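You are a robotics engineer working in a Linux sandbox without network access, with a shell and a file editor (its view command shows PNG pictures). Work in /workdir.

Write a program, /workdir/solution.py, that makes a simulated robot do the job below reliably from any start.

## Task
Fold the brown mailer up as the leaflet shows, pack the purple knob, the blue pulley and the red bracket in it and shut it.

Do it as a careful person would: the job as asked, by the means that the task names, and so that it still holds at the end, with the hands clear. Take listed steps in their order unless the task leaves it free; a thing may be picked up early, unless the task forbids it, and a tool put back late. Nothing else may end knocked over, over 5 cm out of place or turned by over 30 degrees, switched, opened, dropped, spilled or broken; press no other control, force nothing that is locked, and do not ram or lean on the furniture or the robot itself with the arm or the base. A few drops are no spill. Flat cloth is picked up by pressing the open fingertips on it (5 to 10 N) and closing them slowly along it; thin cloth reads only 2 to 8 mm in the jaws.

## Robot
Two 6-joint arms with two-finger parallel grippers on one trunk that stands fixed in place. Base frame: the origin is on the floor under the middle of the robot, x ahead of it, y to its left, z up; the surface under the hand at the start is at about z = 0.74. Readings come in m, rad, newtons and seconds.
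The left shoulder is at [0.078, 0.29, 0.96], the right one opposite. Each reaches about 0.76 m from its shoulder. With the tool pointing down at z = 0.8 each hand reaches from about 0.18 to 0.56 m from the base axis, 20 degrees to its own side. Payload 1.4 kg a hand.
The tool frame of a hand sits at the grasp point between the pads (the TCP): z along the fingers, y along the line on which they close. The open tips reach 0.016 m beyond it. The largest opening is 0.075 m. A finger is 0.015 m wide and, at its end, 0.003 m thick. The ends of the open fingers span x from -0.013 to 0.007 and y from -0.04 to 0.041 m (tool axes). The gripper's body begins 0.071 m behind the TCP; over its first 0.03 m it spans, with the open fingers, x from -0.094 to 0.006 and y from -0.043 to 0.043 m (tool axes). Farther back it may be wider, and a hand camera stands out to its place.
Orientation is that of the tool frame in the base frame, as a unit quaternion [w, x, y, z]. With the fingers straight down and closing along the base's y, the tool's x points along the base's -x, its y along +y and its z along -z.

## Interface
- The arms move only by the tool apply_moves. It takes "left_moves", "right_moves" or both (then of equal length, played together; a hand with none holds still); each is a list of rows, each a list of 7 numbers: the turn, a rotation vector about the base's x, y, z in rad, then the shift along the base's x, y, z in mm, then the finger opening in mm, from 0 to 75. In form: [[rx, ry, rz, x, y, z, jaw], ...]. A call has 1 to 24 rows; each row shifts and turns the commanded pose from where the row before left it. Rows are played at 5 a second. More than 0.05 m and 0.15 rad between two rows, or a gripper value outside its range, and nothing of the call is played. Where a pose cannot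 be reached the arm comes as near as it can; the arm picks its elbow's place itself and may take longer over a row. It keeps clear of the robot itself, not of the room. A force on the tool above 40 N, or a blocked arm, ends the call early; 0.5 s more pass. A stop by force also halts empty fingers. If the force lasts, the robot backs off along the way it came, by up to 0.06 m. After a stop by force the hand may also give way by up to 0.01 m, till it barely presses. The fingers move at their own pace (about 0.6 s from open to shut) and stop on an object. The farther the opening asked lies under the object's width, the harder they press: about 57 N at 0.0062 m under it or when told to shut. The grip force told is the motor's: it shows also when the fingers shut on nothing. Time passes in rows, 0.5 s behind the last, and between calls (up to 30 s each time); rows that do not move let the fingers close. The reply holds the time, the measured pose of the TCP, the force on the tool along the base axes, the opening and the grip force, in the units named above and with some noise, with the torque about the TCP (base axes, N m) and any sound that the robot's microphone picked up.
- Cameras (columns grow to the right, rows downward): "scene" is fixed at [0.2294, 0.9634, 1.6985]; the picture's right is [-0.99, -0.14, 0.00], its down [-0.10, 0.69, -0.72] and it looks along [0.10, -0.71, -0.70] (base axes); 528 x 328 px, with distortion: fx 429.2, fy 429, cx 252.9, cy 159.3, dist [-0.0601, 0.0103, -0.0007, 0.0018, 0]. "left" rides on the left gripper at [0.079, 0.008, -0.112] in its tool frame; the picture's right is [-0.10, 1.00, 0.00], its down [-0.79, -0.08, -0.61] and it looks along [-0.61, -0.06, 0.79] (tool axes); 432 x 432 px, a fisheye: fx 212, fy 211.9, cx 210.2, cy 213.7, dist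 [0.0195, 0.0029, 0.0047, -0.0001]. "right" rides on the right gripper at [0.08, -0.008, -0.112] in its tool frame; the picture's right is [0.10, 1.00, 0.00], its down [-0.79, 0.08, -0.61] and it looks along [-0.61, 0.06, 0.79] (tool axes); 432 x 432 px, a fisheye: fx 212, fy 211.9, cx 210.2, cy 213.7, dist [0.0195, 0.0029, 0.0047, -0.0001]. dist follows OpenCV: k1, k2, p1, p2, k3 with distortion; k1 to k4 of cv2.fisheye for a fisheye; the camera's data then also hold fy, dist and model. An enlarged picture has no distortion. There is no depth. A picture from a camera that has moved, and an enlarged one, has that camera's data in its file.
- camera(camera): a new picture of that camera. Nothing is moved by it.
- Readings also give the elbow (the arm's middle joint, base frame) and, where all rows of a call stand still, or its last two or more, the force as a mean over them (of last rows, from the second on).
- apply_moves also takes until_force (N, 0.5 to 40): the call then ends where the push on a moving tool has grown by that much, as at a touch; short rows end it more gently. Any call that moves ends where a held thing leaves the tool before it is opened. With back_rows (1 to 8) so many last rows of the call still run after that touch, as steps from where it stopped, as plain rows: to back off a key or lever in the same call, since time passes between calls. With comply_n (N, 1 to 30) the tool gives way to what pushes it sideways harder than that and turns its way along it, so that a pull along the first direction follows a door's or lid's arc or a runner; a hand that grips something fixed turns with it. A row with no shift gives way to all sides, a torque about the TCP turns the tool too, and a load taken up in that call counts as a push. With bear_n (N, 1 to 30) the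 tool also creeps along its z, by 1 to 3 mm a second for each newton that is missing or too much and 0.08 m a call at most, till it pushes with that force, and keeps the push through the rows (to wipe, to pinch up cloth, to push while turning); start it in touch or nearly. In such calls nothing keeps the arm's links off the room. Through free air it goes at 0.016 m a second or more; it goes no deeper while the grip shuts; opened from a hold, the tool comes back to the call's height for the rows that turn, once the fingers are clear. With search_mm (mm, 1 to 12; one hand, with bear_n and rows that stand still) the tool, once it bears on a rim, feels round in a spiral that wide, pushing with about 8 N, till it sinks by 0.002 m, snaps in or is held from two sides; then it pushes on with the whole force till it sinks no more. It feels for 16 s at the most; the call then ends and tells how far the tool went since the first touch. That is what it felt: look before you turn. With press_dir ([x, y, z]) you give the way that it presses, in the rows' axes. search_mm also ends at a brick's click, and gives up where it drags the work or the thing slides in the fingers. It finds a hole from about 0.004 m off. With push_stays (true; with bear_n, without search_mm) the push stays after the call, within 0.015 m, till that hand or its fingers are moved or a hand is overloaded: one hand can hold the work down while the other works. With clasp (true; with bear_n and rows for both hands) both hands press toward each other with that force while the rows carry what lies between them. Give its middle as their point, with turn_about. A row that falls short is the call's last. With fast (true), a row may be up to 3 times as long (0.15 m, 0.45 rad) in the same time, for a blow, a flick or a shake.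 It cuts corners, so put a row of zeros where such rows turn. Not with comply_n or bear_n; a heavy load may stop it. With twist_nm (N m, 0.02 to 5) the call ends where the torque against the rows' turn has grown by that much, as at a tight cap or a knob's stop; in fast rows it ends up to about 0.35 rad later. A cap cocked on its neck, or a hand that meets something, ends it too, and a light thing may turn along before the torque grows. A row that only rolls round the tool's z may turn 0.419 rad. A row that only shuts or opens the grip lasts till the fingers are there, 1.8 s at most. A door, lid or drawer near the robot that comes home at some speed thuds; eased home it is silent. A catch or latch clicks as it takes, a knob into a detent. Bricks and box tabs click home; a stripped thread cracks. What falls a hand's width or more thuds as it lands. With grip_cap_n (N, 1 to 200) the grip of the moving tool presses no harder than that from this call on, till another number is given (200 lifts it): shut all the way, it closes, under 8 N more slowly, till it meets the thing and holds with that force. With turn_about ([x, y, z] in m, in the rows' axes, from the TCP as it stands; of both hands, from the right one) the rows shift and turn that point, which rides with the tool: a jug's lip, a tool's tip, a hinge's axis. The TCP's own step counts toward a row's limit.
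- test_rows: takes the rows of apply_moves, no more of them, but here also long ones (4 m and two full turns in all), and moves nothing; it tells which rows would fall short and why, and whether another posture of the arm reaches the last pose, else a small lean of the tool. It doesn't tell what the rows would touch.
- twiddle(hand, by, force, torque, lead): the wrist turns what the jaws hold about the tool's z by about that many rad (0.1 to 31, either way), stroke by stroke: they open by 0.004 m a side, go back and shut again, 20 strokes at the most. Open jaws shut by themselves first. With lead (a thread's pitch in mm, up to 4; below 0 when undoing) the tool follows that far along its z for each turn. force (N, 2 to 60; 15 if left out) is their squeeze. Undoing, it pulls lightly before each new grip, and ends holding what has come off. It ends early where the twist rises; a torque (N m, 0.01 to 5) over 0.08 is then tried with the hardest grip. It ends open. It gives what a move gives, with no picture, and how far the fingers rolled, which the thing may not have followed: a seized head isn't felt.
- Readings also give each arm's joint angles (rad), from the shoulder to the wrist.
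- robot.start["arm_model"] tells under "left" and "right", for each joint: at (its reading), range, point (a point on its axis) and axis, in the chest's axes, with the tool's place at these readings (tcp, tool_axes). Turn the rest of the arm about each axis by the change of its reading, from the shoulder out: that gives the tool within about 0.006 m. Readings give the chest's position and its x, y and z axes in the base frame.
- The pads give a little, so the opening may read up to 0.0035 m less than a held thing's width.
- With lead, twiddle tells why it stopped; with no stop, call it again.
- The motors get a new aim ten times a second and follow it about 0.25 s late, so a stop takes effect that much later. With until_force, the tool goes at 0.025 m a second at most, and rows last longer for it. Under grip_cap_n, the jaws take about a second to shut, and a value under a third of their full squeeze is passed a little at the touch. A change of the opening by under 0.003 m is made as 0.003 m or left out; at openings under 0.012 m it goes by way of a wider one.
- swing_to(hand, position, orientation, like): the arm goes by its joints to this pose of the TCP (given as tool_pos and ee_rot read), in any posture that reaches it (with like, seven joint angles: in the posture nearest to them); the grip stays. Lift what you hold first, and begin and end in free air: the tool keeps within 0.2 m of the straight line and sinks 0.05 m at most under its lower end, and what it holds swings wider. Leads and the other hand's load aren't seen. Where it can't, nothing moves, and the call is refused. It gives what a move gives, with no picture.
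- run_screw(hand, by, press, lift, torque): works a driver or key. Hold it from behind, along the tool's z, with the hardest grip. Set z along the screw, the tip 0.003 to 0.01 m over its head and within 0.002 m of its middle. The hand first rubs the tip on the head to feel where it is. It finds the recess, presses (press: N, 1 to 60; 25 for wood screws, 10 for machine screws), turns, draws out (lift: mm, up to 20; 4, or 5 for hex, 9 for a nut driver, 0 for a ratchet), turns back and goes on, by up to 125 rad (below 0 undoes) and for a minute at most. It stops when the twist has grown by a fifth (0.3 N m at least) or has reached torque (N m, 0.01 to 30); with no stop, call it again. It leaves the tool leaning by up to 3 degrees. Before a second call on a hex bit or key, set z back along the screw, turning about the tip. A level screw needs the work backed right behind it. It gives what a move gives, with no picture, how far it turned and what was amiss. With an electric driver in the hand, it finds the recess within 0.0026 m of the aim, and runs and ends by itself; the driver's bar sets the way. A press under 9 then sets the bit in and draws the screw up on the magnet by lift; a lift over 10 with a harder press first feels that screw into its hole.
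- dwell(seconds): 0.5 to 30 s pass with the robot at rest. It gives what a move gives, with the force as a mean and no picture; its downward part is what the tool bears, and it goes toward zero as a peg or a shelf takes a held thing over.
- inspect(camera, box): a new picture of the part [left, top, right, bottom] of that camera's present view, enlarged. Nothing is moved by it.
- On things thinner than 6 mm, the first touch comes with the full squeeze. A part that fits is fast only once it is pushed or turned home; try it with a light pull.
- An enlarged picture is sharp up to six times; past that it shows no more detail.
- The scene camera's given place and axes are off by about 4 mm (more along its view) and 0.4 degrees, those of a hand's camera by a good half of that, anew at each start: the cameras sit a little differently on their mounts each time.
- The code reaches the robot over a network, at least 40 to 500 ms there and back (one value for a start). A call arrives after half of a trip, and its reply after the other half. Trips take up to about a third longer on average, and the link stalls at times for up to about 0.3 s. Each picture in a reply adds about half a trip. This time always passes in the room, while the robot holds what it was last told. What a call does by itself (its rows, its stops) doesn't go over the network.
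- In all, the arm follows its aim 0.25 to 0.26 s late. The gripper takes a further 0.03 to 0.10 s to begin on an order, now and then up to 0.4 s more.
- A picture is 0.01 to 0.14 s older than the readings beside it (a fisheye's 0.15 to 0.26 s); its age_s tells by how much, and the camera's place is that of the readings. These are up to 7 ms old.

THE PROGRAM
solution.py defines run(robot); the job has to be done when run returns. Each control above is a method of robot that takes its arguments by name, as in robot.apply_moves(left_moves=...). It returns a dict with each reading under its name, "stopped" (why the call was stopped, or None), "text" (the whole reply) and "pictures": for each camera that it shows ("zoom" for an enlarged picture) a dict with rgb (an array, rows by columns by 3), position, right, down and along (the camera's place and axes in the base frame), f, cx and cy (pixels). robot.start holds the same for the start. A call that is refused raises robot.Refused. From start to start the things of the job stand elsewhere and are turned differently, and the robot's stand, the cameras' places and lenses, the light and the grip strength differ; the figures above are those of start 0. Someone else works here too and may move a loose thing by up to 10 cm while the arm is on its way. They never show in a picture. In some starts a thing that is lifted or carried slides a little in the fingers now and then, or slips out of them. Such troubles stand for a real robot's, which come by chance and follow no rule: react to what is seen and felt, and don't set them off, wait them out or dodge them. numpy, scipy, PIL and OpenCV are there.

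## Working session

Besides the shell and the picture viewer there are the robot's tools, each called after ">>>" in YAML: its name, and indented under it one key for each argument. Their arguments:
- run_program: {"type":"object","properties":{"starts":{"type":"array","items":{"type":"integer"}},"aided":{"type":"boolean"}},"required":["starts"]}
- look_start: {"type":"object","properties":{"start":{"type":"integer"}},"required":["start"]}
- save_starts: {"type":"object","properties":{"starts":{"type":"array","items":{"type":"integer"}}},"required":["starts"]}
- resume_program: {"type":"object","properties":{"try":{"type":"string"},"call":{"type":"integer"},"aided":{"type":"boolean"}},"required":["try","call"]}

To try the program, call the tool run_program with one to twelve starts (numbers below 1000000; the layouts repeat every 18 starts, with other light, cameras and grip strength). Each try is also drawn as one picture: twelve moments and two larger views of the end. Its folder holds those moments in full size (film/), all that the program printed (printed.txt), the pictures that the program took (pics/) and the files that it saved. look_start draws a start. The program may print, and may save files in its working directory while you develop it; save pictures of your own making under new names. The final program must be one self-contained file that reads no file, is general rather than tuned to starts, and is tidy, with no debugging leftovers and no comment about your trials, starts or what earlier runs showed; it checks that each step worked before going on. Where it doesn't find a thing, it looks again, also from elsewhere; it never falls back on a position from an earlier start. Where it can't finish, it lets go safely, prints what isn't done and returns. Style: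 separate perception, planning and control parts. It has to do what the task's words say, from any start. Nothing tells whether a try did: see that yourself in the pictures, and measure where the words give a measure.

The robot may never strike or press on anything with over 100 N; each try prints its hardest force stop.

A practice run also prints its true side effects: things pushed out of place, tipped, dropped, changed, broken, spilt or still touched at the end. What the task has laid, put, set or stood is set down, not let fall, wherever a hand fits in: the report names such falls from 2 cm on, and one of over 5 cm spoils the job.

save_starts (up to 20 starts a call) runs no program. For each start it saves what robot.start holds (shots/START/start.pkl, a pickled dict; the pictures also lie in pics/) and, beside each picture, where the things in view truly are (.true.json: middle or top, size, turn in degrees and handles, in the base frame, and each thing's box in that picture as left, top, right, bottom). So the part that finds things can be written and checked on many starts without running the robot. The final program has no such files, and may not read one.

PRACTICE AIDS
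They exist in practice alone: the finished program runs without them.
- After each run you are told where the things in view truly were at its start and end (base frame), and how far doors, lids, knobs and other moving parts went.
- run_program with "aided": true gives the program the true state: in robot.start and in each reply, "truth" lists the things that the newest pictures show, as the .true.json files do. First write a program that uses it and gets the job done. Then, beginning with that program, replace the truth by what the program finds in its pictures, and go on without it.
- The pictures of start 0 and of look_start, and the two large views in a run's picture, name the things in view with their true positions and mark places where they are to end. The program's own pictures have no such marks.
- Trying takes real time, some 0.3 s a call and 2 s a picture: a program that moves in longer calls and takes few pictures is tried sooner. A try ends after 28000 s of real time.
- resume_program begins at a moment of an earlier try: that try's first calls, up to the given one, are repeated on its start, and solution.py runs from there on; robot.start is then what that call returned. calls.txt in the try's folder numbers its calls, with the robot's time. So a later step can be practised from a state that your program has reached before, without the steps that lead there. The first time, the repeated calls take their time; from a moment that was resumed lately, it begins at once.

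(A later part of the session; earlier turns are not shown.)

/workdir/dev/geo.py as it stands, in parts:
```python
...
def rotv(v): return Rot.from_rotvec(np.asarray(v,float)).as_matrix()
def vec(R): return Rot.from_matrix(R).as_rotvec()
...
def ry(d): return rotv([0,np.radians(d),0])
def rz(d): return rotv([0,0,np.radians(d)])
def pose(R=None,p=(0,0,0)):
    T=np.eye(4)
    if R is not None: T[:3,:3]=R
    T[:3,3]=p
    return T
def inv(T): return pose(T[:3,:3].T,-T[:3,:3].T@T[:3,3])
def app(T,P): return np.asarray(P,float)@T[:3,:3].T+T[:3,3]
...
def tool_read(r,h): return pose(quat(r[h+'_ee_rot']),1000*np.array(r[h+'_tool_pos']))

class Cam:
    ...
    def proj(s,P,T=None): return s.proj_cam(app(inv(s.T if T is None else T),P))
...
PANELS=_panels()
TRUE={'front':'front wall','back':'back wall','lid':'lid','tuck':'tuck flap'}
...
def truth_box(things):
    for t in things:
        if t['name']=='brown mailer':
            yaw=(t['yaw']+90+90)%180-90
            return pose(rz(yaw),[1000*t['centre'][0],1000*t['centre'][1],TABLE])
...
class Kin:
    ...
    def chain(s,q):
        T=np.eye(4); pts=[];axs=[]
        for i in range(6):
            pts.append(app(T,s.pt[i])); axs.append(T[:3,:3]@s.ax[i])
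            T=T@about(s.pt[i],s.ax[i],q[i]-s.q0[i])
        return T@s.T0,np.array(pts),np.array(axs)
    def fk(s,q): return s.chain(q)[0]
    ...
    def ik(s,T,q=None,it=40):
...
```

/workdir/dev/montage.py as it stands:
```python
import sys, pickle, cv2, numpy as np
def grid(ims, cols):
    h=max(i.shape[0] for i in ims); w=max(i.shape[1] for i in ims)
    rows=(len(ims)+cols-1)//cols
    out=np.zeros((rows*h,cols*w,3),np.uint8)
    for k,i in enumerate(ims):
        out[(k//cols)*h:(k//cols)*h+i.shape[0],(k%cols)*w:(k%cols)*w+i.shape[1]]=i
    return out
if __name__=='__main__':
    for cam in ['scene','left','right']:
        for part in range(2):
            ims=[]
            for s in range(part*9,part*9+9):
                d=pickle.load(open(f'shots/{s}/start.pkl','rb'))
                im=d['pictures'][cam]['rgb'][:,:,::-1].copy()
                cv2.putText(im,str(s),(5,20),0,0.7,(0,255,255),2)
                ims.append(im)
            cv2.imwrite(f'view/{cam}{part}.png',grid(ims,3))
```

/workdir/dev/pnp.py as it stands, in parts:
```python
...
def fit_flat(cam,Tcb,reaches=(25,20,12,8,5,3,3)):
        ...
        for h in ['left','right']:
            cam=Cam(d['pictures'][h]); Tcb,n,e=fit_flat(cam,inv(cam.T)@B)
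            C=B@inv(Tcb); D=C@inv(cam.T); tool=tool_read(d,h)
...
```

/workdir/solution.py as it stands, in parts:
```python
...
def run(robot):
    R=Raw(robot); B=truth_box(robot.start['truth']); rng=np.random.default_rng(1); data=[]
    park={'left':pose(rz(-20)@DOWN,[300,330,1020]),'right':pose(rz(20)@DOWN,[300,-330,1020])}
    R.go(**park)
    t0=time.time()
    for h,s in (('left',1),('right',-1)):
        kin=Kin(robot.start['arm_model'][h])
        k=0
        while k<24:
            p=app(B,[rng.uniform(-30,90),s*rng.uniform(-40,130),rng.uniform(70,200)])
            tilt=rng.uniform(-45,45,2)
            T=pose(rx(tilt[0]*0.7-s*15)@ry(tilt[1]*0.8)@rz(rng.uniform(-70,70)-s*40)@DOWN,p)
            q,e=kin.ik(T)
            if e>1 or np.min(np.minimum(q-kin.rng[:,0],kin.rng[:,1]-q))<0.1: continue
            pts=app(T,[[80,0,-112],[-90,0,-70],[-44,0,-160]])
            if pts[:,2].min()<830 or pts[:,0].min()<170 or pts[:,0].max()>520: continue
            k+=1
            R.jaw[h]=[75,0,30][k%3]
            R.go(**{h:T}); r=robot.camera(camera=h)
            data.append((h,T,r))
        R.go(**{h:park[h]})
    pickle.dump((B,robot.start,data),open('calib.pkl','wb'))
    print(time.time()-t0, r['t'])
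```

```bash
cd /workdir; ls -l --time-style=full-iso runs/004_start13/pics | awk '{print $7,$9}' | grep png | head -12;  ls -l --time-style=full-iso runs/004_start13/ | awk '{print $7,$9}'; head -12 runs/004_start13/calls.txt; cat > dev/cal1.py <<'EOF'
import sys,pickle
from pnp import *
from scipy.optimize import least_squares
B,start,data=pickle.load(open(sys.argv[1],'rb'))
print(data[0][2].keys(),data[0][2]['text'])
out={}
for h in ('left','right'):
    kin=Kin(start['arm_model'][h]); cam=Cam(start['pictures'][h]); M=inv(tool_read(start,h))@cam.T
    obs=[]; off=np.zeros(6)
    Tcb,n,e=fit_flat(cam,inv(cam.T)@B); q,_=kin.ik(cam.T@inv(M)); off=kin.ik(B@inv(Tcb)@inv(M),q)[0]-q; print(np.degrees(off))
    for hh,T,r in data:
        if hh!=h: continue
        cam=Cam(r['pictures'][h]); rd=cam.T@inv(M); q,_=kin.ik(rd)
        Tcb,n,e=fit_flat(cam,inv(kin.fk(q+off)@M)@B)
        C=B@inv(Tcb); qt,_=kin.ik(C@inv(M),q); qc,_=kin.ik(T,q)
        print(h,n,round(e,2),'q',np.round(np.degrees(q)),'dq',np.round(np.degrees(qt-q),1),'read-cmd',np.round(np.degrees(q-qc),1),np.round(rd[:3,3]-T[:3,3],1))
        if n>60 and e<0.3: obs.append((q,C,qc))
    out[h]=(obs,M)
pickle.dump((start['arm_model'],out),open(sys.argv[1].replace('calib','obs'),'wb'))
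EOF
python3 dev/cal1.py runs/004_start13/calib.pkl
```

```text
00:00:00.000000000 000_left.png
00:00:00.000000000 000_right.png
00:00:00.000000000 000_scene.png
00:00:00.000000000 003_left.png
00:00:00.000000000 006_left.png
00:00:00.000000000 008_left.png
00:00:00.000000000 011_left.png
00:00:00.000000000 013_left.png
00:00:00.000000000 015_left.png
00:00:00.000000000 018_left.png
00:00:00.000000000 020_left.png
00:00:00.000000000 023_left.png
 
06:24:20.793011075 calib.pkl
00:00:00.000000000 calls.txt
06:24:35.413011609 film
00:00:00.000000000 film.png
06:24:15.849270493 pics
06:24:20.793011075 printed.txt
06:19:21.531154056 solution.py
1 2.1 s apply_moves
2 4.4 s apply_moves
3 4.7 s camera
4 6.5 s apply_moves
5 6.8 s camera
6 10.0 s apply_moves
7 10.3 s camera
8 12.0 s apply_moves
9 12.2 s camera
10 14.3 s apply_moves
11 14.5 s camera
12 16.4 s apply_moves
dict_keys(['stopped', 'text', 'taken', 'truth', 'pictures']) taken
[-2.485  3.564 -2.859  3.06   0.545 -0.205]
left 126 0.15 q [ 37.  41.  86.  50. 108. -15.] dq [-1.8  4.9 -6.9  5.7 -0.1  0.5] read-cmd [-0.1 -0.2 -0.4  0.5 -0.5  0.7] [-0.3 -0.9  2.2]
left 140 0.14 q [ 35.  17. 120.  12.  92. -15.] dq [-1.4  4.3 -4.9  4.8 -0.4  0.5] read-cmd [ 0.4  1.3 -1.1  0.9  0.4 -0.1] [ 0.2 -1.8 -3.6]
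left 138 0.1 q [30. 25. 97. 40. 66. 61.] dq [-1.9  4.1 -4.2  4.8  0.1 -0.1] read-cmd [ 0.2 -0.3 -0.2 -0.1  0.1 -0.6] [ 0.5 -1.3  3. ]
left 105 0.11 q [ 20.  25. 107.  14.  73.  57.] dq [-1.6  4.4 -5.   5.  -0.5  0.3] read-cmd [ 0.2  0.4 -0.4  0.5 -0.4  0.3] [-1.6 -2.4 -1. ]
left 110 0.17 q [ 21.  32. 102.  39.  47.  29.] dq [-1.4  4.9 -6.2  5.8  0.4  0.9] read-cmd [-0.3 -0.7  0.8 -0.5  0.6  0.4] [0.3 2.9 0.1]
left 159 0.16 q [33. 47. 54. 72. 77. 30.] dq [-1.8  5.9 -8.7  6.9  0.3  0.5] read-cmd [-0.4 -1.1  1.4 -0.7 -0.6 -0.3] [-0.6  2.   3.1]
left 122 0.1 q [ 36.  17. 104.  43. 105.  36.] dq [-2.5  3.8 -4.   3.7 -0.3 -0.4] read-cmd [-0.1  0.8 -0.4  0.3 -0.4  0. ] [-0.6 -0.5 -3.4]
left 152 0.14 q [ 48.  29.  87.  57. 117.   1.] dq [-2.2  4.  -4.6  3.8 -0.  -0.2] read-cmd [-0.1 -0.7  0.7 -0.4 -0.7  0.6] [-2.1  0.  -0.1]
left 114 0.12 q [ 37.  34.  78.  37.  69. -19.] dq [-0.8  5.  -7.1  6.6  0.1  1. ] read-cmd [ 0.5 -0.9  0.8  0.2  0.5  0.5] [-5.   0.   2.1]
left 124 0.09 q [ 33.  29. 109.   0.  66.  -1.] dq [-1.3  4.3 -6.   6.4 -0.5  0.4] read-cmd [ 0.3  1.  -0.5  0.7  0.2 -0.7] [-1.2 -0.4 -6.3]
left 127 0.15 q [ 36.  46.  70.  72.  83. -14.] dq [-1.5  5.8 -8.3  6.3  0.4  1. ] read-cmd [-0.1 -0.6  0.5 -0.5 -0.1  0.5] [ 0.2 -0.6  1.5]
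left 147 0.14 q [ 28.  41.  64.  66.  67. -53.] dq [-0.3  5.6 -8.3  7.   0.2  1.6] read-cmd [ 0.4  0.   1.  -0.6  0.7  0.6] [-3.  -0.4 -5.1]
left 153 0.13 q [ 25.  29.  86.  52.  70. -31.] dq [-0.5  4.9 -6.6  5.8  0.   1.3] read-cmd [ 0.2  0.9 -0.1  0.2 -0.2 -0.3] [-1.9 -1.2 -5.9]
left 127 0.16 q [ 40.  25. 109.  19.  79.  17.] dq [-2.2  4.3 -5.1  5.4 -0.3 -0.1] read-cmd [-0.2  0.6 -0.4  0.5 -0.4 -0.2] [-0.7  0.8 -3. ]
left 105 0.1 q [ 41.  32. 104.  18.  92. -48.] dq [-1.5  4.1 -5.4  5.5 -0.5  0.7] read-cmd [-0.1 -0.5 -0.4  0.1 -0.4  0.6] [ 2.  -2.4  5.3]
left 141 0.11 q [ 37.  43.  76.  63.  91. -52.] dq [-0.8  4.9 -6.7  5.6  0.   1.2] read-cmd [ 0.6 -0.9  1.  -0.9  0.2  0.5] [-2.4 -3.   1.7]
left 98 0.1 q [ 40.  45.  73.  45. 111.  28.] dq [-2.1  4.4 -6.4  5.5 -0.3 -0.2] read-cmd [-0.3 -0.7  0.7 -0.1 -0.6 -0.4] [-0.9  1.6  2.2]
left 92 0.12 q [ 41.  39.  85.  55. 100.  66.] dq [-2.6  3.3 -4.   4.2  0.4 -0.5] read-cmd [ 0.1  1.1 -0.2 -0.3  0.1 -0.2] [-0.6 -0.  -6.9]
left 133 0.12 q [20. 30. 97. 36. 68. 47.] dq [-1.4  4.6 -5.6  5.5  0.1  0.5] read-cmd [ 0.3  0.6  0.1 -0.1  0.4  0.6] [-1.8 -1.1 -5.1]
left 150 0.12 q [ 21.  31.  84.  67.  64. -38.] dq [-0.6  4.9 -6.4  5.   0.1  1.9] read-cmd [-0.4  1.   0.2 -0.2 -0.5  0.4] [-0.7  1.2 -6. ]
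left 111 0.11 q [ 49.  42.  88.  33. 122. -26.] dq [-2.   4.3 -5.6  4.7 -0.4 -0.1] read-cmd [-0.2 -0.6  0.7  0.5 -0.4  0.1] [-2.3  3.7  0.8]
left 141 0.15 q [ 30.  31. 105.  27.  79. -11.] dq [-1.2  4.6 -6.2  5.8 -0.   0.7] read-cmd [ 0.4  1.  -0.4  0.4  0.3 -0.3] [-2.1 -0.4 -5.3]
left 129 0.16 q [34. 52. 57. 77. 61.  3.] dq [ -1.5   7.1 -11.1   8.1   0.6   0.9] read-cmd [-0.2 -0.6  0.2 -0.1  0.4 -0.5] [2.1 2.1 2.2]
left 118 0.15 q [30. 34. 85. 65. 90.  5.] dq [-1.4  4.8 -6.1  4.9  0.2  0.6] read-cmd [ 0.3  1.6 -1.   0.8 -0.6 -0.3] [-1.9 -3.  -4.9]
[-2.605 -5.081  5.095 -6.731  0.491 -5.992]
right 97 0.08 q [ 55.  16. 111.  25. 100. -46.] dq [ 4.1 -2.4  3.2 -5.9  4.3 -0.1] read-cmd [-0.4 -1.   0.6  0.9 -0.4  0.5] [-2.4 -6.1  1.4]
right 125 0.12 q [ 30.  19. 126.   6.  75.  49.] dq [ 3.3 -4.6  5.7 -8.1  4.  -0.9] read-cmd [ 0.4 -0.  -0.9  0.8  0.6 -0.2] [2.1 2.2 2.5]
right 80 0.07 q [ 49.  30.  99.  35.  81. -53.] dq [ 3.4 -3.1  4.7 -8.   3.4 -0.2] read-cmd [-0.2 -0.6  0.4 -0.3 -0.4  0.6] [-0.2 -0.3  2.3]
right 112 0.13 q [ 38.  24. 117.  14.  85.  35.] dq [ 3.6 -3.8  5.2 -7.9  4.  -0.7] read-cmd [ 0.4  0.7 -0.9  1.2 -0.2 -0.3] [-2.9  1.6 -2.1]
right 130 0.14 q [32. 39. 74. 60. 66. 57.] dq [  2.9  -5.1   7.9 -10.1   3.1  -0.6] read-cmd [ 0.3 -0.5  0.3  0.2  0.5 -0.5] [-2.4 -0.9  1.4]
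right 124 0.08 q [ 35.  16. 129.   3. 103.  53.] dq [ 3.4 -4.2  4.8 -6.5  4.1 -0.7] read-cmd [-0.2  0.5 -0.6  0.8 -0.5  0.5] [-0.1 -0.  -1.9]
right 128 0.16 q [ 26.  17. 126.   6.  63.  65.] dq [ 3.  -5.   6.  -8.5  3.8 -1.2] read-cmd [ 0.3 -0.6  0.4  0.7  0.4 -0.5] [-4.3 -0.7  0.1]
right 120 0.12 q [ 26.  23. 120.  12.  60.  55.] dq [ 2.7 -4.9  6.4 -9.3  3.8 -0.6] read-cmd [-0.  -0.8  0.6 -0.1  0.6  0.5] [-0.6 -1.7  1.2]
right 68 0.07 q [ 24.  46.  80.  61.  51. -83.] dq [  2.2  -5.9   9.8 -12.1   2.1  -0.4] read-cmd [ 0.  -1.   1.  -0.7 -0.3  0.6] [-1.4  0.6  3.3]
right 155 0.12 q [ 49.  34. 106.  27. 122. -64.] dq [ 3.6 -2.3  4.  -6.1  3.2  0.5] read-cmd [-0.1 -0.6 -0.6  0.5 -0.3 -0.2] [2.3 2.3 5.5]
right 128 0.08 q [ 16.  11. 134.  -5.  74.  37.] dq [ 2.4 -5.5  6.1 -7.6  3.4 -1.8] read-cmd [ 0.4  0.6 -1.1  1.4  0.5 -0.2] [ 0.3  1.3 -1.7]
right 132 0.09 q [ 36.  25.  95.  46.  81. -12.] dq [ 3.  -4.6  6.2 -8.6  3.  -0.5] read-cmd [-0.  -0.6  0.5 -0.2 -0.1  0.4] [-1.2 -0.3  1.8]
right 90 0.08 q [ 27.  44.  77.  48.  48. -24.] dq [  2.5  -6.2  10.2 -12.4   3.   -0.4] read-cmd [ 0.6 -0.6  0.3  0.3  0.8  0.7] [-3.7  1.5  2.4]
right 141 0.12 q [ 52.  37.  75.  56. 121.  63.] dq [ 3.3 -2.8  4.7 -6.4  3.2  0.1] read-cmd [-0.2 -0.9  0.9 -0.6 -0.7 -0.6] [-0.9 -1.1  2. ]
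right 164 0.12 q [ 48.  25.  92.  53. 102. -39.] dq [ 4.1 -3.3  4.7 -7.1  3.2  0.3] read-cmd [ 0.5  1.1 -0.8 -0.4  0.6  0.8] [ 1.4  4.9 -3.2]
right 89 0.1 q [37. 23. 99. 18. 79. -9.] dq [ 3.8 -4.1  5.4 -7.8  5.  -1.1] read-cmd [ 0.6  0.9 -0.9  0.8  0.5 -0.3] [-1.3  2.9 -3.7]
right 131 0.1 q [41. 34. 83. 50. 79. -4.] dq [ 2.9 -4.5  6.9 -9.3  3.2 -0.6] read-cmd [ 0.1 -0.8  0.7 -0.1  0.8 -0.2] [-0.6 -2.3  2.1]
right 116 0.1 q [ 18.  26. 114.  27.  52.   9.] dq [ 2.4 -5.3  7.1 -9.9  2.7 -0.9] read-cmd [ 0.6  0.7 -0.2 -0.2  0.7 -0.2] [-0.5  1.8 -4.6]
right 144 0.14 q [ 28.  26. 105.  37.  70.  54.] dq [ 2.5 -4.7  6.4 -9.   3.1 -0.8] read-cmd [-0.  -0.6  0.9 -0.6 -0.3 -0.2] [-2.  -0.6  0.6]
right 127 0.1 q [ 39.  22. 107.  31.  78. -21.] dq [ 3.3 -4.2  5.5 -8.2  3.6 -0.4] read-cmd [ 0.1  0.9 -0.4  0.3  0.   0.8] [-1.5  0.5 -4.4]
right 120 0.11 q [ 54.  20. 111.  25. 106. -52.] dq [ 4.2 -2.5  3.5 -6.2  4.2  0.3] read-cmd [ 0.   0.3 -0.2 -0.  -0.3  0.5] [-0.6  1.3 -1.7]
right 89 0.14 q [  16.   42.   81.   73.   45. -107.] dq [  2.1  -6.5  10.1 -12.2   1.9  -0.7] read-cmd [ 0.5 -0.9  1.2 -0.7  0.6  0.6] [-4.   0.6  0.5]
right 149 0.16 q [ 33.  16. 121.  16.  82.  54.] dq [ 3.3 -4.6  5.3 -7.5  4.  -0.7] read-cmd [ 0.1  0.4  1.3 -0.9 -0.2 -0.3] [-5.3 -2.3 -7.8]
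right 96 0.09 q [ 18.  24. 116.  14.  51.  18.] dq [ 2.2 -5.1  7.  -9.8  2.9 -1.2] read-cmd [ 0.6 -0.9  1.3 -0.8  0.9  0.4] [-4.   0.8 -0.5]
```

```bash
cd /workdir; cat > dev/cal2.py <<'EOF'
import sys,pickle
from geo import *
from scipy.optimize import least_squares
model,out=pickle.load(open(sys.argv[1],'rb'))
P6=lambda x:pose(rotv(np.radians(x[3:])),x[:3])
def gtorque(kin,q):
    T,p,a=kin.chain(q)
    ms=[(1.4,(p[1]+p[2])/2,1),(1.0,(p[2]+p[3])/2,2),(0.45,(p[3]+p[4])/2,3),(0.4,p[4],4),(0.75,app(T,[-40,0,-110]),5)]
    return np.array([sum(m*9.81e-3*np.cross(c-p[j],[0,0,-1])@a[j] for m,c,l in ms if l>=j) for j in range(6)])
for h in out:
    obs,M=out[h]; kin=Kin(model[h]); base=pose(None,kin.pt[0])
    G=[gtorque(kin,o[0]) for o in obs]
    for name,mask in (('dq',[1,0,0,0,0,0]),('dq+cam',[1,0,0,1,0,0]),('base+tool',[0,1,1,0,0,0]),('dq+base',[1,1,0,0,0,0]),('dq+base+cam',[1,1,0,1,0,0]),('dq+base+cam+g',[1,1,0,1,1,0]),('all',[1,1,0,1,1,1])):
        def res(x):
            x=x.reshape(6,6)*np.array(mask)[:,None]; r=[]
            for (q,C,qc),g in zip(obs,G):
                F=base@P6(x[1])@inv(base)@kin.fk(q+np.radians(x[0]+x[4]*g+x[5]*np.sign(qc-q)))@P6(x[2])@M@P6(x[3])@inv(M)
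                T=C@inv(M); r.append(np.r_[T[:3,3]-F[:3,3],3*np.degrees(vec(T[:3,:3]@F[:3,:3].T))])
            return np.r_[np.ravel(r),0.05*x.ravel()]
        s=least_squares(res,np.zeros(36)); r=s.fun[:-36].reshape(-1,6)
        print(h,name,'rms',np.round(r.std(0)/[1,1,1,3,3,3],2),[np.round(v,1).tolist() for v,m in zip(s.x.reshape(6,6),mask) if m])
EOF
python3 dev/cal2.py runs/004_start13/obs.pkl
```

```text
left dq rms [3.17 4.33 1.96 0.28 0.34 0.24] [[-1.4, 4.3, -5.4, 5.0, 0.1, 0.7]]
left dq+cam rms [2.35 2.18 1.56 0.26 0.3  0.22] [[-1.3, 2.9, -3.6, 4.7, 0.0, -0.1], [0.7, 3.5, 7.0, 0.0, 0.6, -0.7]]
left base+tool rms [2.9  2.25 2.75 0.49 0.31 0.23] [[6.0, 5.3, 23.3, 2.3, 2.8, 0.4], [-5.0, 0.4, 5.3, 0.1, 0.3, -1.8]]
left dq+base rms [1.91 3.72 1.53 0.17 0.18 0.18] [[-0.2, 0.1, -0.6, 3.9, -0.2, 1.7], [18.0, -1.3, -4.9, 0.6, 0.3, 0.2]]
left dq+base+cam rms [0.95 1.   0.57 0.17 0.17 0.16] [[-0.2, 0.2, 0.0, 4.3, -0.6, 0.9], [16.8, -0.3, -6.7, 0.5, -0.7, 0.2], [0.3, 3.9, 5.6, -0.2, 0.6, -0.8]]
left dq+base+cam+g rms [0.71 0.93 0.38 0.1  0.11 0.17] [[-0.2, -0.3, -0.2, 4.3, -0.5, 0.9], [17.4, -0.9, -7.9, 0.0, -1.2, 0.2], [0.3, 2.8, 7.0, -0.2, 0.6, -0.8], [0.0, 0.1, 0.0, 0.8, 1.3, 5.3]]
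left all rms [0.43 0.43 0.24 0.08 0.1  0.06] [[-0.2, 0.0, -0.6, 4.3, -0.5, 0.9], [15.8, -0.3, -7.0, 0.1, -1.1, 0.2], [0.2, 3.2, 6.6, -0.2, 0.5, -0.7], [-0.0, 0.1, 0.0, 0.7, 1.3, 0.1], [-0.2, -0.1, -0.0, 0.0, -0.0, -0.0]]
right dq rms [2.12 3.29 2.58 0.78 0.61 0.3 ] [[2.9, -4.1, 5.8, -8.5, 3.0, -1.0]]
right dq+cam rms [1.9  2.64 1.72 0.72 0.61 0.31] [[2.8, -3.2, 5.7, -9.0, 2.8, -0.2], [0.4, 3.8, -2.9, -0.4, 0.4, -1.1]]
right base+tool rms [2.55 2.91 6.28 1.09 0.59 0.4 ] [[-9.8, 15.6, -39.4, 1.5, -5.8, -0.2], [-2.6, -1.5, -8.0, 0.1, -0.8, -3.0]]
right dq+base rms [0.96 1.1  0.62 0.17 0.15 0.2 ] [[0.2, 0.2, 0.7, -6.9, 1.3, -2.7], [-24.7, 2.1, 1.6, -0.5, -1.1, 0.2]]
right dq+base+cam rms [0.84 1.07 0.55 0.15 0.15 0.18] [[0.2, 0.1, 0.9, -6.9, 1.4, -2.2], [-24.1, 2.4, 1.8, -0.4, -1.0, 0.2], [-0.7, 0.2, 0.4, -0.1, 0.4, -0.5]]
right dq+base+cam+g rms [0.8  1.02 0.39 0.12 0.12 0.18] [[0.2, -0.1, 0.8, -6.9, 1.4, -2.2], [-23.5, 3.1, 0.5, 0.1, -1.7, 0.2], [-0.8, -0.4, 1.3, -0.2, 0.4, -0.5], [-0.0, 0.1, 0.0, 0.6, 1.5, 8.1]]
right all rms [0.58 0.9  0.36 0.1  0.13 0.16] [[0.1, 0.4, 0.5, -6.9, 1.4, -2.3], [-24.2, 3.2, 0.7, 0.2, -1.7, 0.1], [-0.8, -0.0, 0.7, -0.1, 0.4, -0.5], [0.0, 0.0, 0.1, 0.4, 1.7, 4.8], [-0.1, -0.0, -0.0, -0.0, 0.0, -0.0]]
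```

```bash
cd /workdir
cat > dev/ctl.py <<'EOF'
from geo import *
from pnp import *
from scipy.optimize import least_squares
import pickle,time,os
DOWN=np.array([[-1.,0,0],[0,1,0],[0,0,-1]])
HANDS=('left','right'); SIDE={'left':1,'right':-1}
TIP=16.
def lerp(A,B,t):
    return pose(rotv(t*vec(B[:3,:3]@A[:3,:3].T))@A[:3,:3],A[:3,3]+t*(B[:3,3]-A[:3,3]))
def nsteps(A,B,mm=40,rad=0.13):
    return max(1,int(np.ceil(max(np.linalg.norm(B[:3,3]-A[:3,3])/mm,np.linalg.norm(vec(B[:3,:3]@A[:3,:3].T))/rad))))
P6=lambda x:pose(rotv(np.radians(x[3:])),x[:3])
class Arm:
    SAG=np.array([0,0.05,0.05,0.6,1.4,0])
    SIG=np.array([.3,.3,.4,4,4,4, 20,20,20,.6,.6,1.5, 2,2,4,.3,.3,.4])
    def __init__(s,start,h):
        s.h=h; s.kin=Kin(start['arm_model'][h]); s.x=np.zeros(18); s.obs=[]
        rd=tool_read(start,h); s.M=inv(rd)@Cam(start['pictures'][h]).T
        s.cmd=rd.copy(); s.q=s.kin.ik(rd)[0]; s.jaw=75.; s.goal=rd.copy(); s.qg=s.q.copy()
        s.lag=np.radians([.35,.8,.8,.6,.45,.45]); s.dir=np.zeros(6); s.bias=np.zeros(6); s.apply(s.x)
    def apply(s,x):
        s.x=x; b=pose(None,s.kin.pt[0]); s.base=b@P6(x[6:12])@inv(b); s.mount=s.M@P6(x[12:])
    def gt(s,q):
        T,p,a=s.kin.chain(q)
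        c=np.array([(p[1]+p[2])/2,(p[2]+p[3])/2,(p[3]+p[4])/2,p[4],app(T,[-40,0,-110])]); m=np.array([1.4,1,.45,.4,.75])*9.81e-3
        d=c[None]-p[:,None]; t=(-d[...,1]*a[:,None,0]+d[...,0]*a[:,None,1])*m
        return np.sum(t*(np.arange(1,6)[None]>=np.arange(6)[:,None]),1)
    def off(s,q): return np.radians(s.x[:6]+s.SAG*s.gt(q))
    def true(s,q=None):
        q=s.q if q is None else q
        return s.base@s.kin.fk(q+s.off(q))
    def solve(s,T,q):
        for _ in range(2):
            o=s.off(q); k=s.kin; r=k.rng; k.rng=r+o[:,None]
            qt,e=k.ik(inv(s.base)@T,q+o); k.rng=r; q=qt-o
        return q,e
    def fit(s):
        G=[np.radians(s.SAG*s.gt(q)) for q,_ in s.obs]
        def res(x):
            s.apply(x); r=[]
            for (q,C),g in zip(s.obs,G):
                F=s.base@s.kin.fk(q+np.radians(x[:6])+g); T=C@inv(s.mount)
                r.append(np.r_[(T[:3,3]-F[:3,3])/1.0,np.degrees(vec(T[:3,:3]@F[:3,:3].T))/0.2])
            return np.r_[np.ravel(r),x/s.SIG]
        o=least_squares(res,s.x,x_scale=s.SIG); s.apply(o.x)
        s.goal=s.true(s.qg)
        return o.fun[:-18].reshape(-1,6)
class Ctl:
    def __init__(s,robot):
        s.robot=robot; s.r=robot.start; s.arm={h:Arm(robot.start,h) for h in HANDS}; s.calls=0; s.truth={}; s.seen(robot.start); s.trace=[]; s.npic=0
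    def __getstate__(s): return {k:v for k,v in s.__dict__.items() if k not in('robot',)}
    def save(s,name):
        pickle.dump(s,open(f'ck_{name}.pkl','wb')); s.log('CHECKPOINT',name,'call',s.calls)
    @staticmethod
    def load(robot,path):
        s=pickle.load(open(path,'rb')); s.robot=robot; s.trace=[]; return s
    def log(s,*a):
        with open('log.txt','a') as f: print(f"[{s.calls} t={s.r.get('t',0):.0f}]",*a,file=f)
    def seen(s,r):
        s.fresh=[]
        for t in r.get('truth',[]): s.truth[t['name']]=t; s.fresh.append(t['name'])
    def angles(s,*names):
        return {k:round(s.truth['brown mailer '+v]['now']) for k,v in TRUE.items() if 'brown mailer '+v in s.fresh and (k in names or (not names and abs(s.truth['brown mailer '+v]['now'])>0.5))}
    def boxnow(s):
        t=s.truth['brown mailer']; return (t['centre'],t['yaw'],t['tilt'])
    def call(s,name,**kw):
        r=getattr(s.robot,name)(**kw); s.calls+=1; s.seen(r)
        if 't' in r:
            s.r=r
            for h,a in s.arm.items(): a.q=a.kin.ik(tool_read(r,h),np.array(r[h+'_joint angles'])[a.kin.idx])[0]
            extra={k:v for k,v in r.items() if k not in('stopped','text','t','truth','pictures','chest position','chest axes') and not k.startswith(('left_','right_')) and 'joints allow' not in k}
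            if r['stopped'] or extra: s.log('!!',r['stopped'],extra)
        return r
    def play(s,paths,ff=True,**opt):
        """paths: hand -> list of (true pose, jaw)"""
        n=max(len(p) for p in paths.values()); rows={}
        for h,p in paths.items():
            a=s.arm[h]; p=list(p)+[p[-1]]*(n-len(p)); rows[h]=[]; ref=a.q.copy(); q=a.qg
            for T,jaw in p:
                q,e=a.solve(T,q)
                if e>2: s.log('IK short',h,round(e,1),np.round(np.degrees(q)))
                d=q-ref; mv=np.abs(d)>np.radians(0.12); a.dir=np.where(mv,np.sign(d),a.dir*0.8); ref=np.where(mv,q,ref)
                qc=np.clip(q+(a.lag*a.dir if ff else 0)+a.bias,*a.kin.rng.T); C=a.kin.fk(qc); a.qc=qc
                turn=vec(C[:3,:3]@a.cmd[:3,:3].T); sh=C[:3,3]-a.cmd[:3,3]
                k=min(1,0.148/max(np.linalg.norm(turn),1e-9),49.5/max(np.linalg.norm(sh),1e-9)); turn*=k; sh*=k
                a.cmd=pose(rotv(turn)@a.cmd[:3,:3],a.cmd[:3,3]+sh)
                rows[h].append([*map(float,turn),*map(float,sh),float(jaw)])
            a.goal,a.jaw,a.qg=p[-1][0],p[-1][1],q
        for k in range(0,n,24):
            r=s.call('apply_moves',**{h+'_moves':v[k:k+24] for h,v in rows.items()},**opt)
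            if r['stopped']: break
        for h in paths:
            a=s.arm[h]; s.trace.append((h,a.qc.copy(),a.q.copy(),a.dir.copy(),a.qg.copy(),r))
        return r
    def line(s,h,T,jaw=None,mm=35,rad=0.11,frm=None):
        a=s.arm[h]; A=a.goal if frm is None else frm; n=nsteps(A,T,mm,rad)
        return [(lerp(A,T,(k+1)/n),a.jaw if jaw is None else jaw) for k in range(n)]
    def via(s,h,Ts,jaw=None,mm=35,rad=0.11):
        out=[]; A=s.arm[h].goal
        for T in Ts: out+=s.line(h,T,jaw,mm,rad,A); A=T
        return out
    def go(s,h,*Ts,jaw=None,mm=35,rad=0.11,**opt): return s.play({h:s.via(h,Ts,jaw,mm,rad)},**opt)
    def err(s,h):
        a=s.arm[h]; return app(a.true(),[0,0,TIP])-app(a.goal,[0,0,TIP])
    def look(s,h):
        return Cam(s.call('camera',camera=h)['pictures'][h])
    def snap(s,name,cam='scene',at=None,half=45):
        if at is None: p=s.call('camera',camera=cam)['pictures'][cam]
        else:
            c=s.scene if cam=='scene' else None
            x,y=c.proj(at); x=np.clip(x,half*1.6,528-half*1.6); y=np.clip(y,half,328-half)
            p=s.call('inspect',camera=cam,box=[int(x-half*1.6),int(y-half),int(x+half*1.6),int(y+half)])['pictures']['zoom']
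        s.npic+=1; im=p['rgb'][:,:,::-1].copy(); cv2.putText(im,name,(4,16),0,0.55,(0,255,255),1,cv2.LINE_AA); cv2.imwrite(f's_{s.npic:03d}_{name}.png',im); return p
    def calib_shot(s,h,cam=None):
        a=s.arm[h]; cam=cam or s.look(h)
        q=a.kin.ik(cam.T@inv(a.M),a.q)[0]
        Tcb,n,e=fit_flat(cam,inv(a.true(q)@a.mount)@s.B)
        C=s.B@inv(Tcb); d=(C@inv(a.mount))[:3,3]-a.true(q)[:3,3]
        if n>60 and e<0.3: a.obs.append((q,C)); r=a.fit()
        s.log('calib',h,n,round(e,2),'pred err',np.round(d,1),np.round(a.x,1))
def tip_pose(R,p,at=(0,0,TIP)):
    return pose(R,np.asarray(p,float)-R@np.asarray(at,float))
def hand_R(yaw,lean=0,to=0):
    """yaw: where the blade's back points (0 = ahead); the tip is leaned by lean degrees toward azimuth to"""
    return rz(to)@ry(-lean)@rz(-to)@rz(yaw)@DOWN
PARK={'left':pose(rz(-20)@DOWN,[300,330,1020]),'right':pose(rz(20)@DOWN,[300,-330,1020])}
def calibrate(C):
    for h in HANDS: C.calib_shot(h,Cam(C.robot.start['pictures'][h]))
    views=[((20,110,120),-10,25,-90),((10,120,110),-90,10,0),((30,130,130),-60,45,-80),((40,110,110),-30,25,180),((60,110,120),30,25,0)]
    for p,yaw,lean,to in views:
        C.play({h:C.line(h,pose(hand_R(s*yaw,lean,s*to),app(C.B,np.array(p)*[1,s,1]))) for h,s in SIDE.items()})
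        for h in HANDS: C.calib_shot(h)
EOF
cat > solution.py <<'EOF'
import sys; sys.path.insert(0,'/workdir/dev')
from ctl import *
def run(robot):
    C=Ctl(robot); C.B=truth_box(robot.start['truth']); C.scene=Cam(robot.start['pictures']['scene'])
    C.play({h:C.line(h,pose(DOWN,[330,s*170,950])) for h,s in SIDE.items()})
    calibrate(C)
    C.play({h:C.line(h,pose(DOWN,[330,s*170,930])) for h,s in SIDE.items()})
    C.save('cal')
    shots=[]
    C.go('left',pose(hand_R(-90,35,-90),[380,130,900]))
    for yaw,jaw in ((0,0),(90,0),(90,75),(45,75)):
        C.go('right',pose(hand_R(yaw),[380,-60,880]),jaw=jaw)
        C.call('dwell',seconds=0.5)
        p=C.call('inspect',camera='left',box=[110,130,310,330])['pictures']['zoom']
        p2=C.call('camera',camera='left')['pictures']['left']
        shots.append((p,p2,C.arm['left'].true()@C.arm['left'].mount,C.arm['right'].true(),jaw))
    pickle.dump((shots,C.trace),open('grip.pkl','wb'))
EOF
```

```text
(no output)
```

>>> run_program:
  starts: [13]
  aided: true

```text
start 13: the program ran to its end; ended at 38 s after 34 calls; force stops 2, the hardest at 50 N; side effects: none; picture: runs/005_start13/film.png
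truly, at the start (base frame, m): brown mailer middle [0.369, -0.002, 0.741], turned -97.0 degrees; purple knob middle [0.638, 0.151, 0.75], turned -125.0 degrees; brown mailer inside top [0.373, -0.003, 0.743], turned -97.0 degrees; blue pulley middle [0.572, -0.274, 0.75], turned 41.0 degrees; red bracket middle [0.464, -0.272, 0.75], turned 70.0 degrees; brown mailer left front ear middle [0.296, 0.13, 0.741], turned to -0.0 degrees (shut 90.0, open 0.0); brown mailer front wall middle [0.28, 0.009, 0.741], turned to 0.0 degrees (shut 90.0, open 0.0); bearing plate middle [0.37, -0.47, 0.744], turned -90.0 degrees; brown mailer left outer wall middle [0.385, 0.124, 0.741], turned to 0.0 degrees (shut 90.0, open 0.0); brown mailer left wall top middle [0.389, 0.157, 0.741], turned to 0.0 degrees (shut 90.0, open 0.0); brown mailer left inner wall middle [0.393, 0.188, 0.741], turned to 0.0 degrees (shut 90.0, open 0.0); spacer tube middle [0.456, -0.502, 0.763], turned -90.0 degrees; spacer tube middle [0.456, -0.45, 0.763], turned -90.0 degrees; brown mailer left back ear middle [0.473, 0.108, 0.741], turned to 0.0 degrees (shut 90.0, open 0.0); brown mailer right front ear middle [0.266, -0.113, 0.741], turned to -0.0 degrees (shut 90.0, open 0.0); brown mailer back wall middle [0.459, -0.013, 0.741], turned to -0.0 degrees (shut 90.0, open 0.0)
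truly, at the end (base frame, m): brown mailer middle [0.39, -0.005, 0.741], turned -106.0 degrees; purple knob middle [0.638, 0.151, 0.75], turned -125.0 degrees; brown mailer inside top [0.394, -0.006, 0.743], turned -106.0 degrees; blue pulley middle [0.572, -0.274, 0.75], turned 41.0 degrees; red bracket middle [0.464, -0.272, 0.75], turned 70.0 degrees; brown mailer left back ear middle [0.51, 0.088, 0.741], turned to -0.0 degrees (shut 90.0, open 0.0); brown mailer left outer wall middle [0.426, 0.118, 0.742], turned to 0.1 degrees (shut 90.0, open 0.0); brown mailer left wall top middle [0.435, 0.149, 0.742], turned to 0.0 degrees (shut 90.0, open 0.0); brown mailer back wall middle [0.477, -0.03, 0.741], turned to -0.0 degrees (shut 90.0, open 0.0); brown mailer left lid wing middle [0.594, 0.049, 0.742], turned to 0.0 degrees (shut 90.0, open 0.0); brown mailer left inner wall middle [0.444, 0.179, 0.742], turned to -0.0 degrees (shut 90.0, open 0.0); brown mailer right outer wall middle [0.354, -0.127, 0.741], turned to -0.0 degrees (shut 90.0, open 0.0); brown mailer right back ear middle [0.441, -0.147, 0.742], turned to 0.0 degrees (shut 90.0, open 0.0); brown mailer right wall top middle [0.345, -0.158, 0.741], turned to 0.0 degrees (shut 90.0, open 0.0); brown mailer lid middle [0.562, -0.055, 0.741], turned to -0.0 degrees (shut 90.0, open 0.0); brown mailer right inner wall middle [0.336, -0.189, 0.742], turned to 0.0 degrees (shut 90.0, open 0.0)
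truly, parts that move: brown mailer left front ear turns from 90 (shut) to 0 (open) degrees: -0 at the start, -0 to -0 on the way, -0 at the end; brown mailer front wall turns from 90 (shut) to 0 (open) degrees: 0 at the start, 0 to 0 on the way, 0 at the end; brown mailer left outer wall turns from 90 (shut) to 0 (open) degrees: 0 at the start, 0 to 0.1 on the way, 0.1 at the end; brown mailer left wall top turns from 90 (shut) to 0 (open) degrees: 0 at the start, 0 to 0 on the way, 0 at the end; brown mailer left inner wall turns from 90 (shut) to 0 (open) degrees: 0 at the start, 0 to 0 on the way, -0 at the end; brown mailer left back ear turns from 90 (shut) to 0 (open) degrees: 0 at the start, 0 to 0 on the way, -0 at the end; brown mailer right front ear turns from 90 (shut) to 0 (open) degrees: -0 at the start, -0 to -0 on the way, -0 at the end; brown mailer back wall turns from 90 (shut) to 0 (open) degrees: -0 at the start, -0 to -0 on the way, -0 at the end
```

```bash
cd /workdir; R=$(ls -d runs/* | tail -1); cat $R/log.txt; cat > dev/mont.py <<'EOF'
import sys,glob,cv2
sys.path.insert(0,'/workdir/dev')
from montage import grid
f=sorted(sum([glob.glob(a) for a in sys.argv[3:]],[]))
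sc=float(sys.argv[2])
ims=[cv2.resize(cv2.imread(x),None,fx=sc,fy=sc,interpolation=cv2.INTER_AREA if sc<1 else cv2.INTER_CUBIC) for x in f]
cv2.imwrite('/workdir/view/a.png',grid(ims,int(sys.argv[1])))
EOF
python3 dev/mont.py 4 0.9 $(ls $R/pics/*.png | tail -8)
```

```text
[1 t=3] calib left 158 0.11 pred err [11.3  8.8 -1.6] [-0.   0.   0.   2.8  0.4  1.7 16.8 -0.5 -2.   0.1  0.1  0.6  0.   0.1  0.5  0.   0.   0. ]
[1 t=3] calib right 130 0.09 pred err [ -5.  -18.    1.4] [  0.   -0.1  -0.1  -6.9   0.9  -3.3 -25.3   4.7   0.8  -0.2  -0.2   0.1   0.1  -0.2  -0.7  -0.   -0.   -0.1]
[3 t=4] calib left 156 0.17 pred err [ 2.1 -4.4  2.6] [ 0.  -0.  -0.   3.3 -0.2  2.3 21.2  1.7 -3.   0.  -0.5 -0.1  0.   0.   3.2 -0.   0.1  0.1]
[4 t=4] calib right 126 0.13 pred err [-0.6 -0.9  3.8] [  0.   -0.1   0.   -6.5   1.8  -2.7 -23.4   2.6  -1.2   0.2  -0.9   0.6   0.7   0.   -1.6  -0.2  -0.   -0.1]
[6 t=9] calib left 122 0.09 pred err [-2.  -3.5 -1.1] [-0.  -0.  -0.1  3.5 -0.3  2.  18.2  0.2 -2.1  0.2 -0.4  0.1  1.   1.4  5.3 -0.2  0.  -0.1]
[7 t=9] calib right 109 0.1 pred err [-0.2 -0.4 -1.5] [  0.   -0.1   0.   -6.6   1.7  -2.7 -23.6   2.1  -1.4   0.1  -1.    0.6   0.9   0.1  -0.8  -0.1   0.1  -0. ]
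[9 t=13] calib left 157 0.1 pred err [ 0.  -1.4  1. ] [-0.  -0.  -0.   3.4 -0.4  1.8 17.4 -0.1 -0.4  0.3 -0.5  0.2  1.2  0.9  6.9 -0.2  0.  -0.1]
[10 t=13] calib right 137 0.09 pred err [0.1 1.4 1.8] [  0.   -0.2   0.1  -6.6   1.5  -2.8 -24.3   2.3   0.5   0.1  -1.    0.4   0.9  -0.3   1.1  -0.    0.   -0.1]
[10 t=13] IK short left 3.7 [ 26.  64.  42.  88.  78. -11.]
[10 t=13] IK short left 76.6 [26. 83.  4. 88. 79. -8.]
[10 t=13] IK short right 21.5 [ 22.  59.  49.  88.  75. -12.]
[10 t=13] IK short right 142.0 [23. 75. 16. 88. 77. -9.]
[10 t=13] IK short right 109.5 [23. 80.  9. 88. 78. -6.]
[12 t=16] calib left 92 0.11 pred err [-12.8   8.6 -11.6] [-0.   1.  -1.3  2.5 -0.1  1.6  6.5  4.8 18.   0.8  1.1  0.5  1.9 -4.3 13.8  0.1 -0.  -0.3]
[13 t=16] calib right 46 0.52 pred err [-13.7 -37.    4.9] [  0.   -0.2   0.1  -6.6   1.5  -2.8 -24.3   2.3   0.5   0.1  -1.    0.4   0.9  -0.3   1.1  -0.    0.   -0.1]
[13 t=16] IK short left 310.7 [ 26. 118.   2.  88.  80.  -3.]
[13 t=16] IK short left 314.6 [ 26. 118.   2.  88.  81.   3.]
[13 t=16] IK short left 318.9 [ 26. 118.   2.  88.  82.   8.]
[13 t=16] IK short left 323.6 [ 26. 118.   2.  88.  84.  14.]
[13 t=16] IK short left 328.6 [ 26. 118.   2.  88.  86.  20.]
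[13 t=16] IK short left 333.9 [ 26. 118.   2.  88.  88.  25.]
[13 t=16] IK short left 339.3 [ 26. 118.   2.  88.  90.  31.]
[13 t=16] IK short left 344.7 [ 27. 118.   2.  88.  92.  37.]
[13 t=16] IK short left 349.9 [ 27. 118.   2.  88.  95.  43.]
[13 t=16] IK short left 354.8 [ 28. 118.   2.  88.  98.  49.]
[13 t=16] IK short left 359.2 [ 29. 118.   2.  88. 101.  55.]
[13 t=16] IK short left 359.2 [ 29. 118.   2.  88. 102.  55.]
[13 t=16] IK short left 359.2 [ 29. 118.   2.  88. 102.  55.]
[13 t=16] IK short right 106.2 [23. 76. 16. 88. 78. -1.]
[13 t=16] IK short right 54.6 [22. 65. 39. 88. 78.  3.]
[13 t=16] IK short right 4.5 [21. 59. 51. 88. 78.  8.]
[14 t=20] !! stopped in row 7 (left hand): the force on the tool passed its limit at 50 N (the readings are from after the stop); the commanded pose is now the measured one {'stops so far': '1, the hardest at 50 N', 'stopped in row 7 (left hand)': 'the force on the tool passed its limit at 50 N (the readings are from after the stop); the commanded pose is now the measured one'}
[15 t=20] calib left 65 0.14 pred err [11.1 -6.7  9.4] [-0.   0.4 -1.3  4.   0.2  1.4 12.1  1.6  4.   0.2  0.3  0.5  0.4 -1.3 10.1 -0.  -0.1 -0.2]
[16 t=20] calib right 117 0.15 pred err [-8.7 -5.1  1.5] [  0.   -0.8  -0.3  -5.9   2.5  -2.2 -26.   -0.9  -4.9   0.   -1.4   1.2  -1.8  -2.8   2.1  -0.6   0.5   0.9]
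[16 t=20] IK short left 33.7 [ 29. 118.   2.  88. 101.  52.]
[16 t=20] IK short left 67.5 [ 29. 118.   2.  88. 101.  49.]
[16 t=20] IK short left 101.2 [ 28. 118.   2.  88. 100.  46.]
[16 t=20] IK short left 135.0 [ 28. 118.   2.  88.  99.  43.]
[16 t=20] IK short left 168.7 [ 28. 118.   2.  88.  99.  40.]
[16 t=20] IK short left 202.3 [ 27. 118.   2.  88.  97.  37.]
[16 t=20] IK short left 236.0 [ 27. 118.   2.  88.  96.  34.]
[16 t=20] IK short left 269.5 [ 26. 118.   2.  88.  95.  31.]
[16 t=20] IK short left 303.0 [ 26. 118.   2.  88.  93.  28.]
[16 t=20] IK short left 336.5 [ 25. 118.   2.  88.  92.  25.]
[16 t=20] IK short left 369.8 [ 24. 118.   2.  88.  90.  22.]
[17 t=22] !! None {'right hand out of reach, approached as far as the arm can': 'row 2 (row 2: joint 4 at its end (1 is at the shoulder); short by 0.008 m and 0.035 rad)', 'stops so far': '1, the hardest at 50 N'}
[17 t=22] CHECKPOINT cal call 17
[17 t=22] IK short left 369.0 [ 24. 118.   2.  88.  89.  17.]
[17 t=22] IK short left 368.6 [ 25. 118.   2.  88.  88.  12.]
[17 t=22] IK short left 368.5 [ 25. 118.   2.  88.  86.   7.]
[17 t=22] IK short left 368.6 [ 25. 118.   2.  88.  85.   1.]
[17 t=22] IK short left 368.9 [ 25. 118.   2.  88.  83.  -4.]
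[17 t=22] IK short left 369.4 [ 25. 118.   2.  88.  81.  -9.]
[17 t=22] IK short left 369.9 [ 25. 118.   2.  88.  79. -15.]
[17 t=22] IK short left 370.3 [ 25. 118.   2.  88.  77. -20.]
[17 t=22] IK short left 370.7 [ 24. 118.   2.  88.  75. -26.]
[17 t=22] IK short left 370.9 [ 24. 118.   2.  88.  72. -32.]
[17 t=22] IK short left 370.8 [ 23. 118.   2.  88.  70. -38.]
[17 t=22] IK short left 370.3 [ 23. 118.   2.  88.  67. -44.]
[17 t=22] IK short left 369.4 [ 22. 118.   2.  88.  64. -50.]
[17 t=22] IK short left 368.0 [ 22. 118.   2.  88.  62. -56.]
[17 t=22] IK short left 366.1 [ 21. 118.   2.  88.  59. -63.]
[17 t=22] IK short left 363.6 [ 20. 118.   2.  88.  56. -70.]
[18 t=24] !! stopped in row 4 (left hand): the force on the tool passed its limit at 40 N (the readings are from after the stop); the commanded pose is now the measured one {'stops so far': '2, the hardest at 50 N', 'stopped in row 4 (left hand)': 'the force on the tool passed its limit at 40 N (the readings are from after the stop); the commanded pose is now the measured one'}
[19 t=25] !! None {'right hand out of reach, approached as far as the arm can': 'row 1 (row 1: joint 4 at its end (1 is at the shoulder); short by 0.011 m and 0.0 rad)', 'stops so far': '2, the hardest at 50 N'}
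[20 t=26] !! None {'stops so far': '2, the hardest at 50 N'}
[23 t=28] !! None {'right hand out of reach, approached as far as the arm can': 'row 2 (row 2: joint 4 at its end (1 is at the shoulder); short by 0.002 m and 0.07 rad)', 'stops so far': '2, the hardest at 50 N'}
[24 t=30] !! None {'stops so far': '2, the hardest at 50 N'}
[27 t=32] !! None {'stops so far': '2, the hardest at 50 N'}
[28 t=33] !! None {'stops so far': '2, the hardest at 50 N'}
[31 t=36] !! None {'stops so far': '2, the hardest at 50 N'}
[32 t=37] !! None {'stops so far': '2, the hardest at 50 N'}
```

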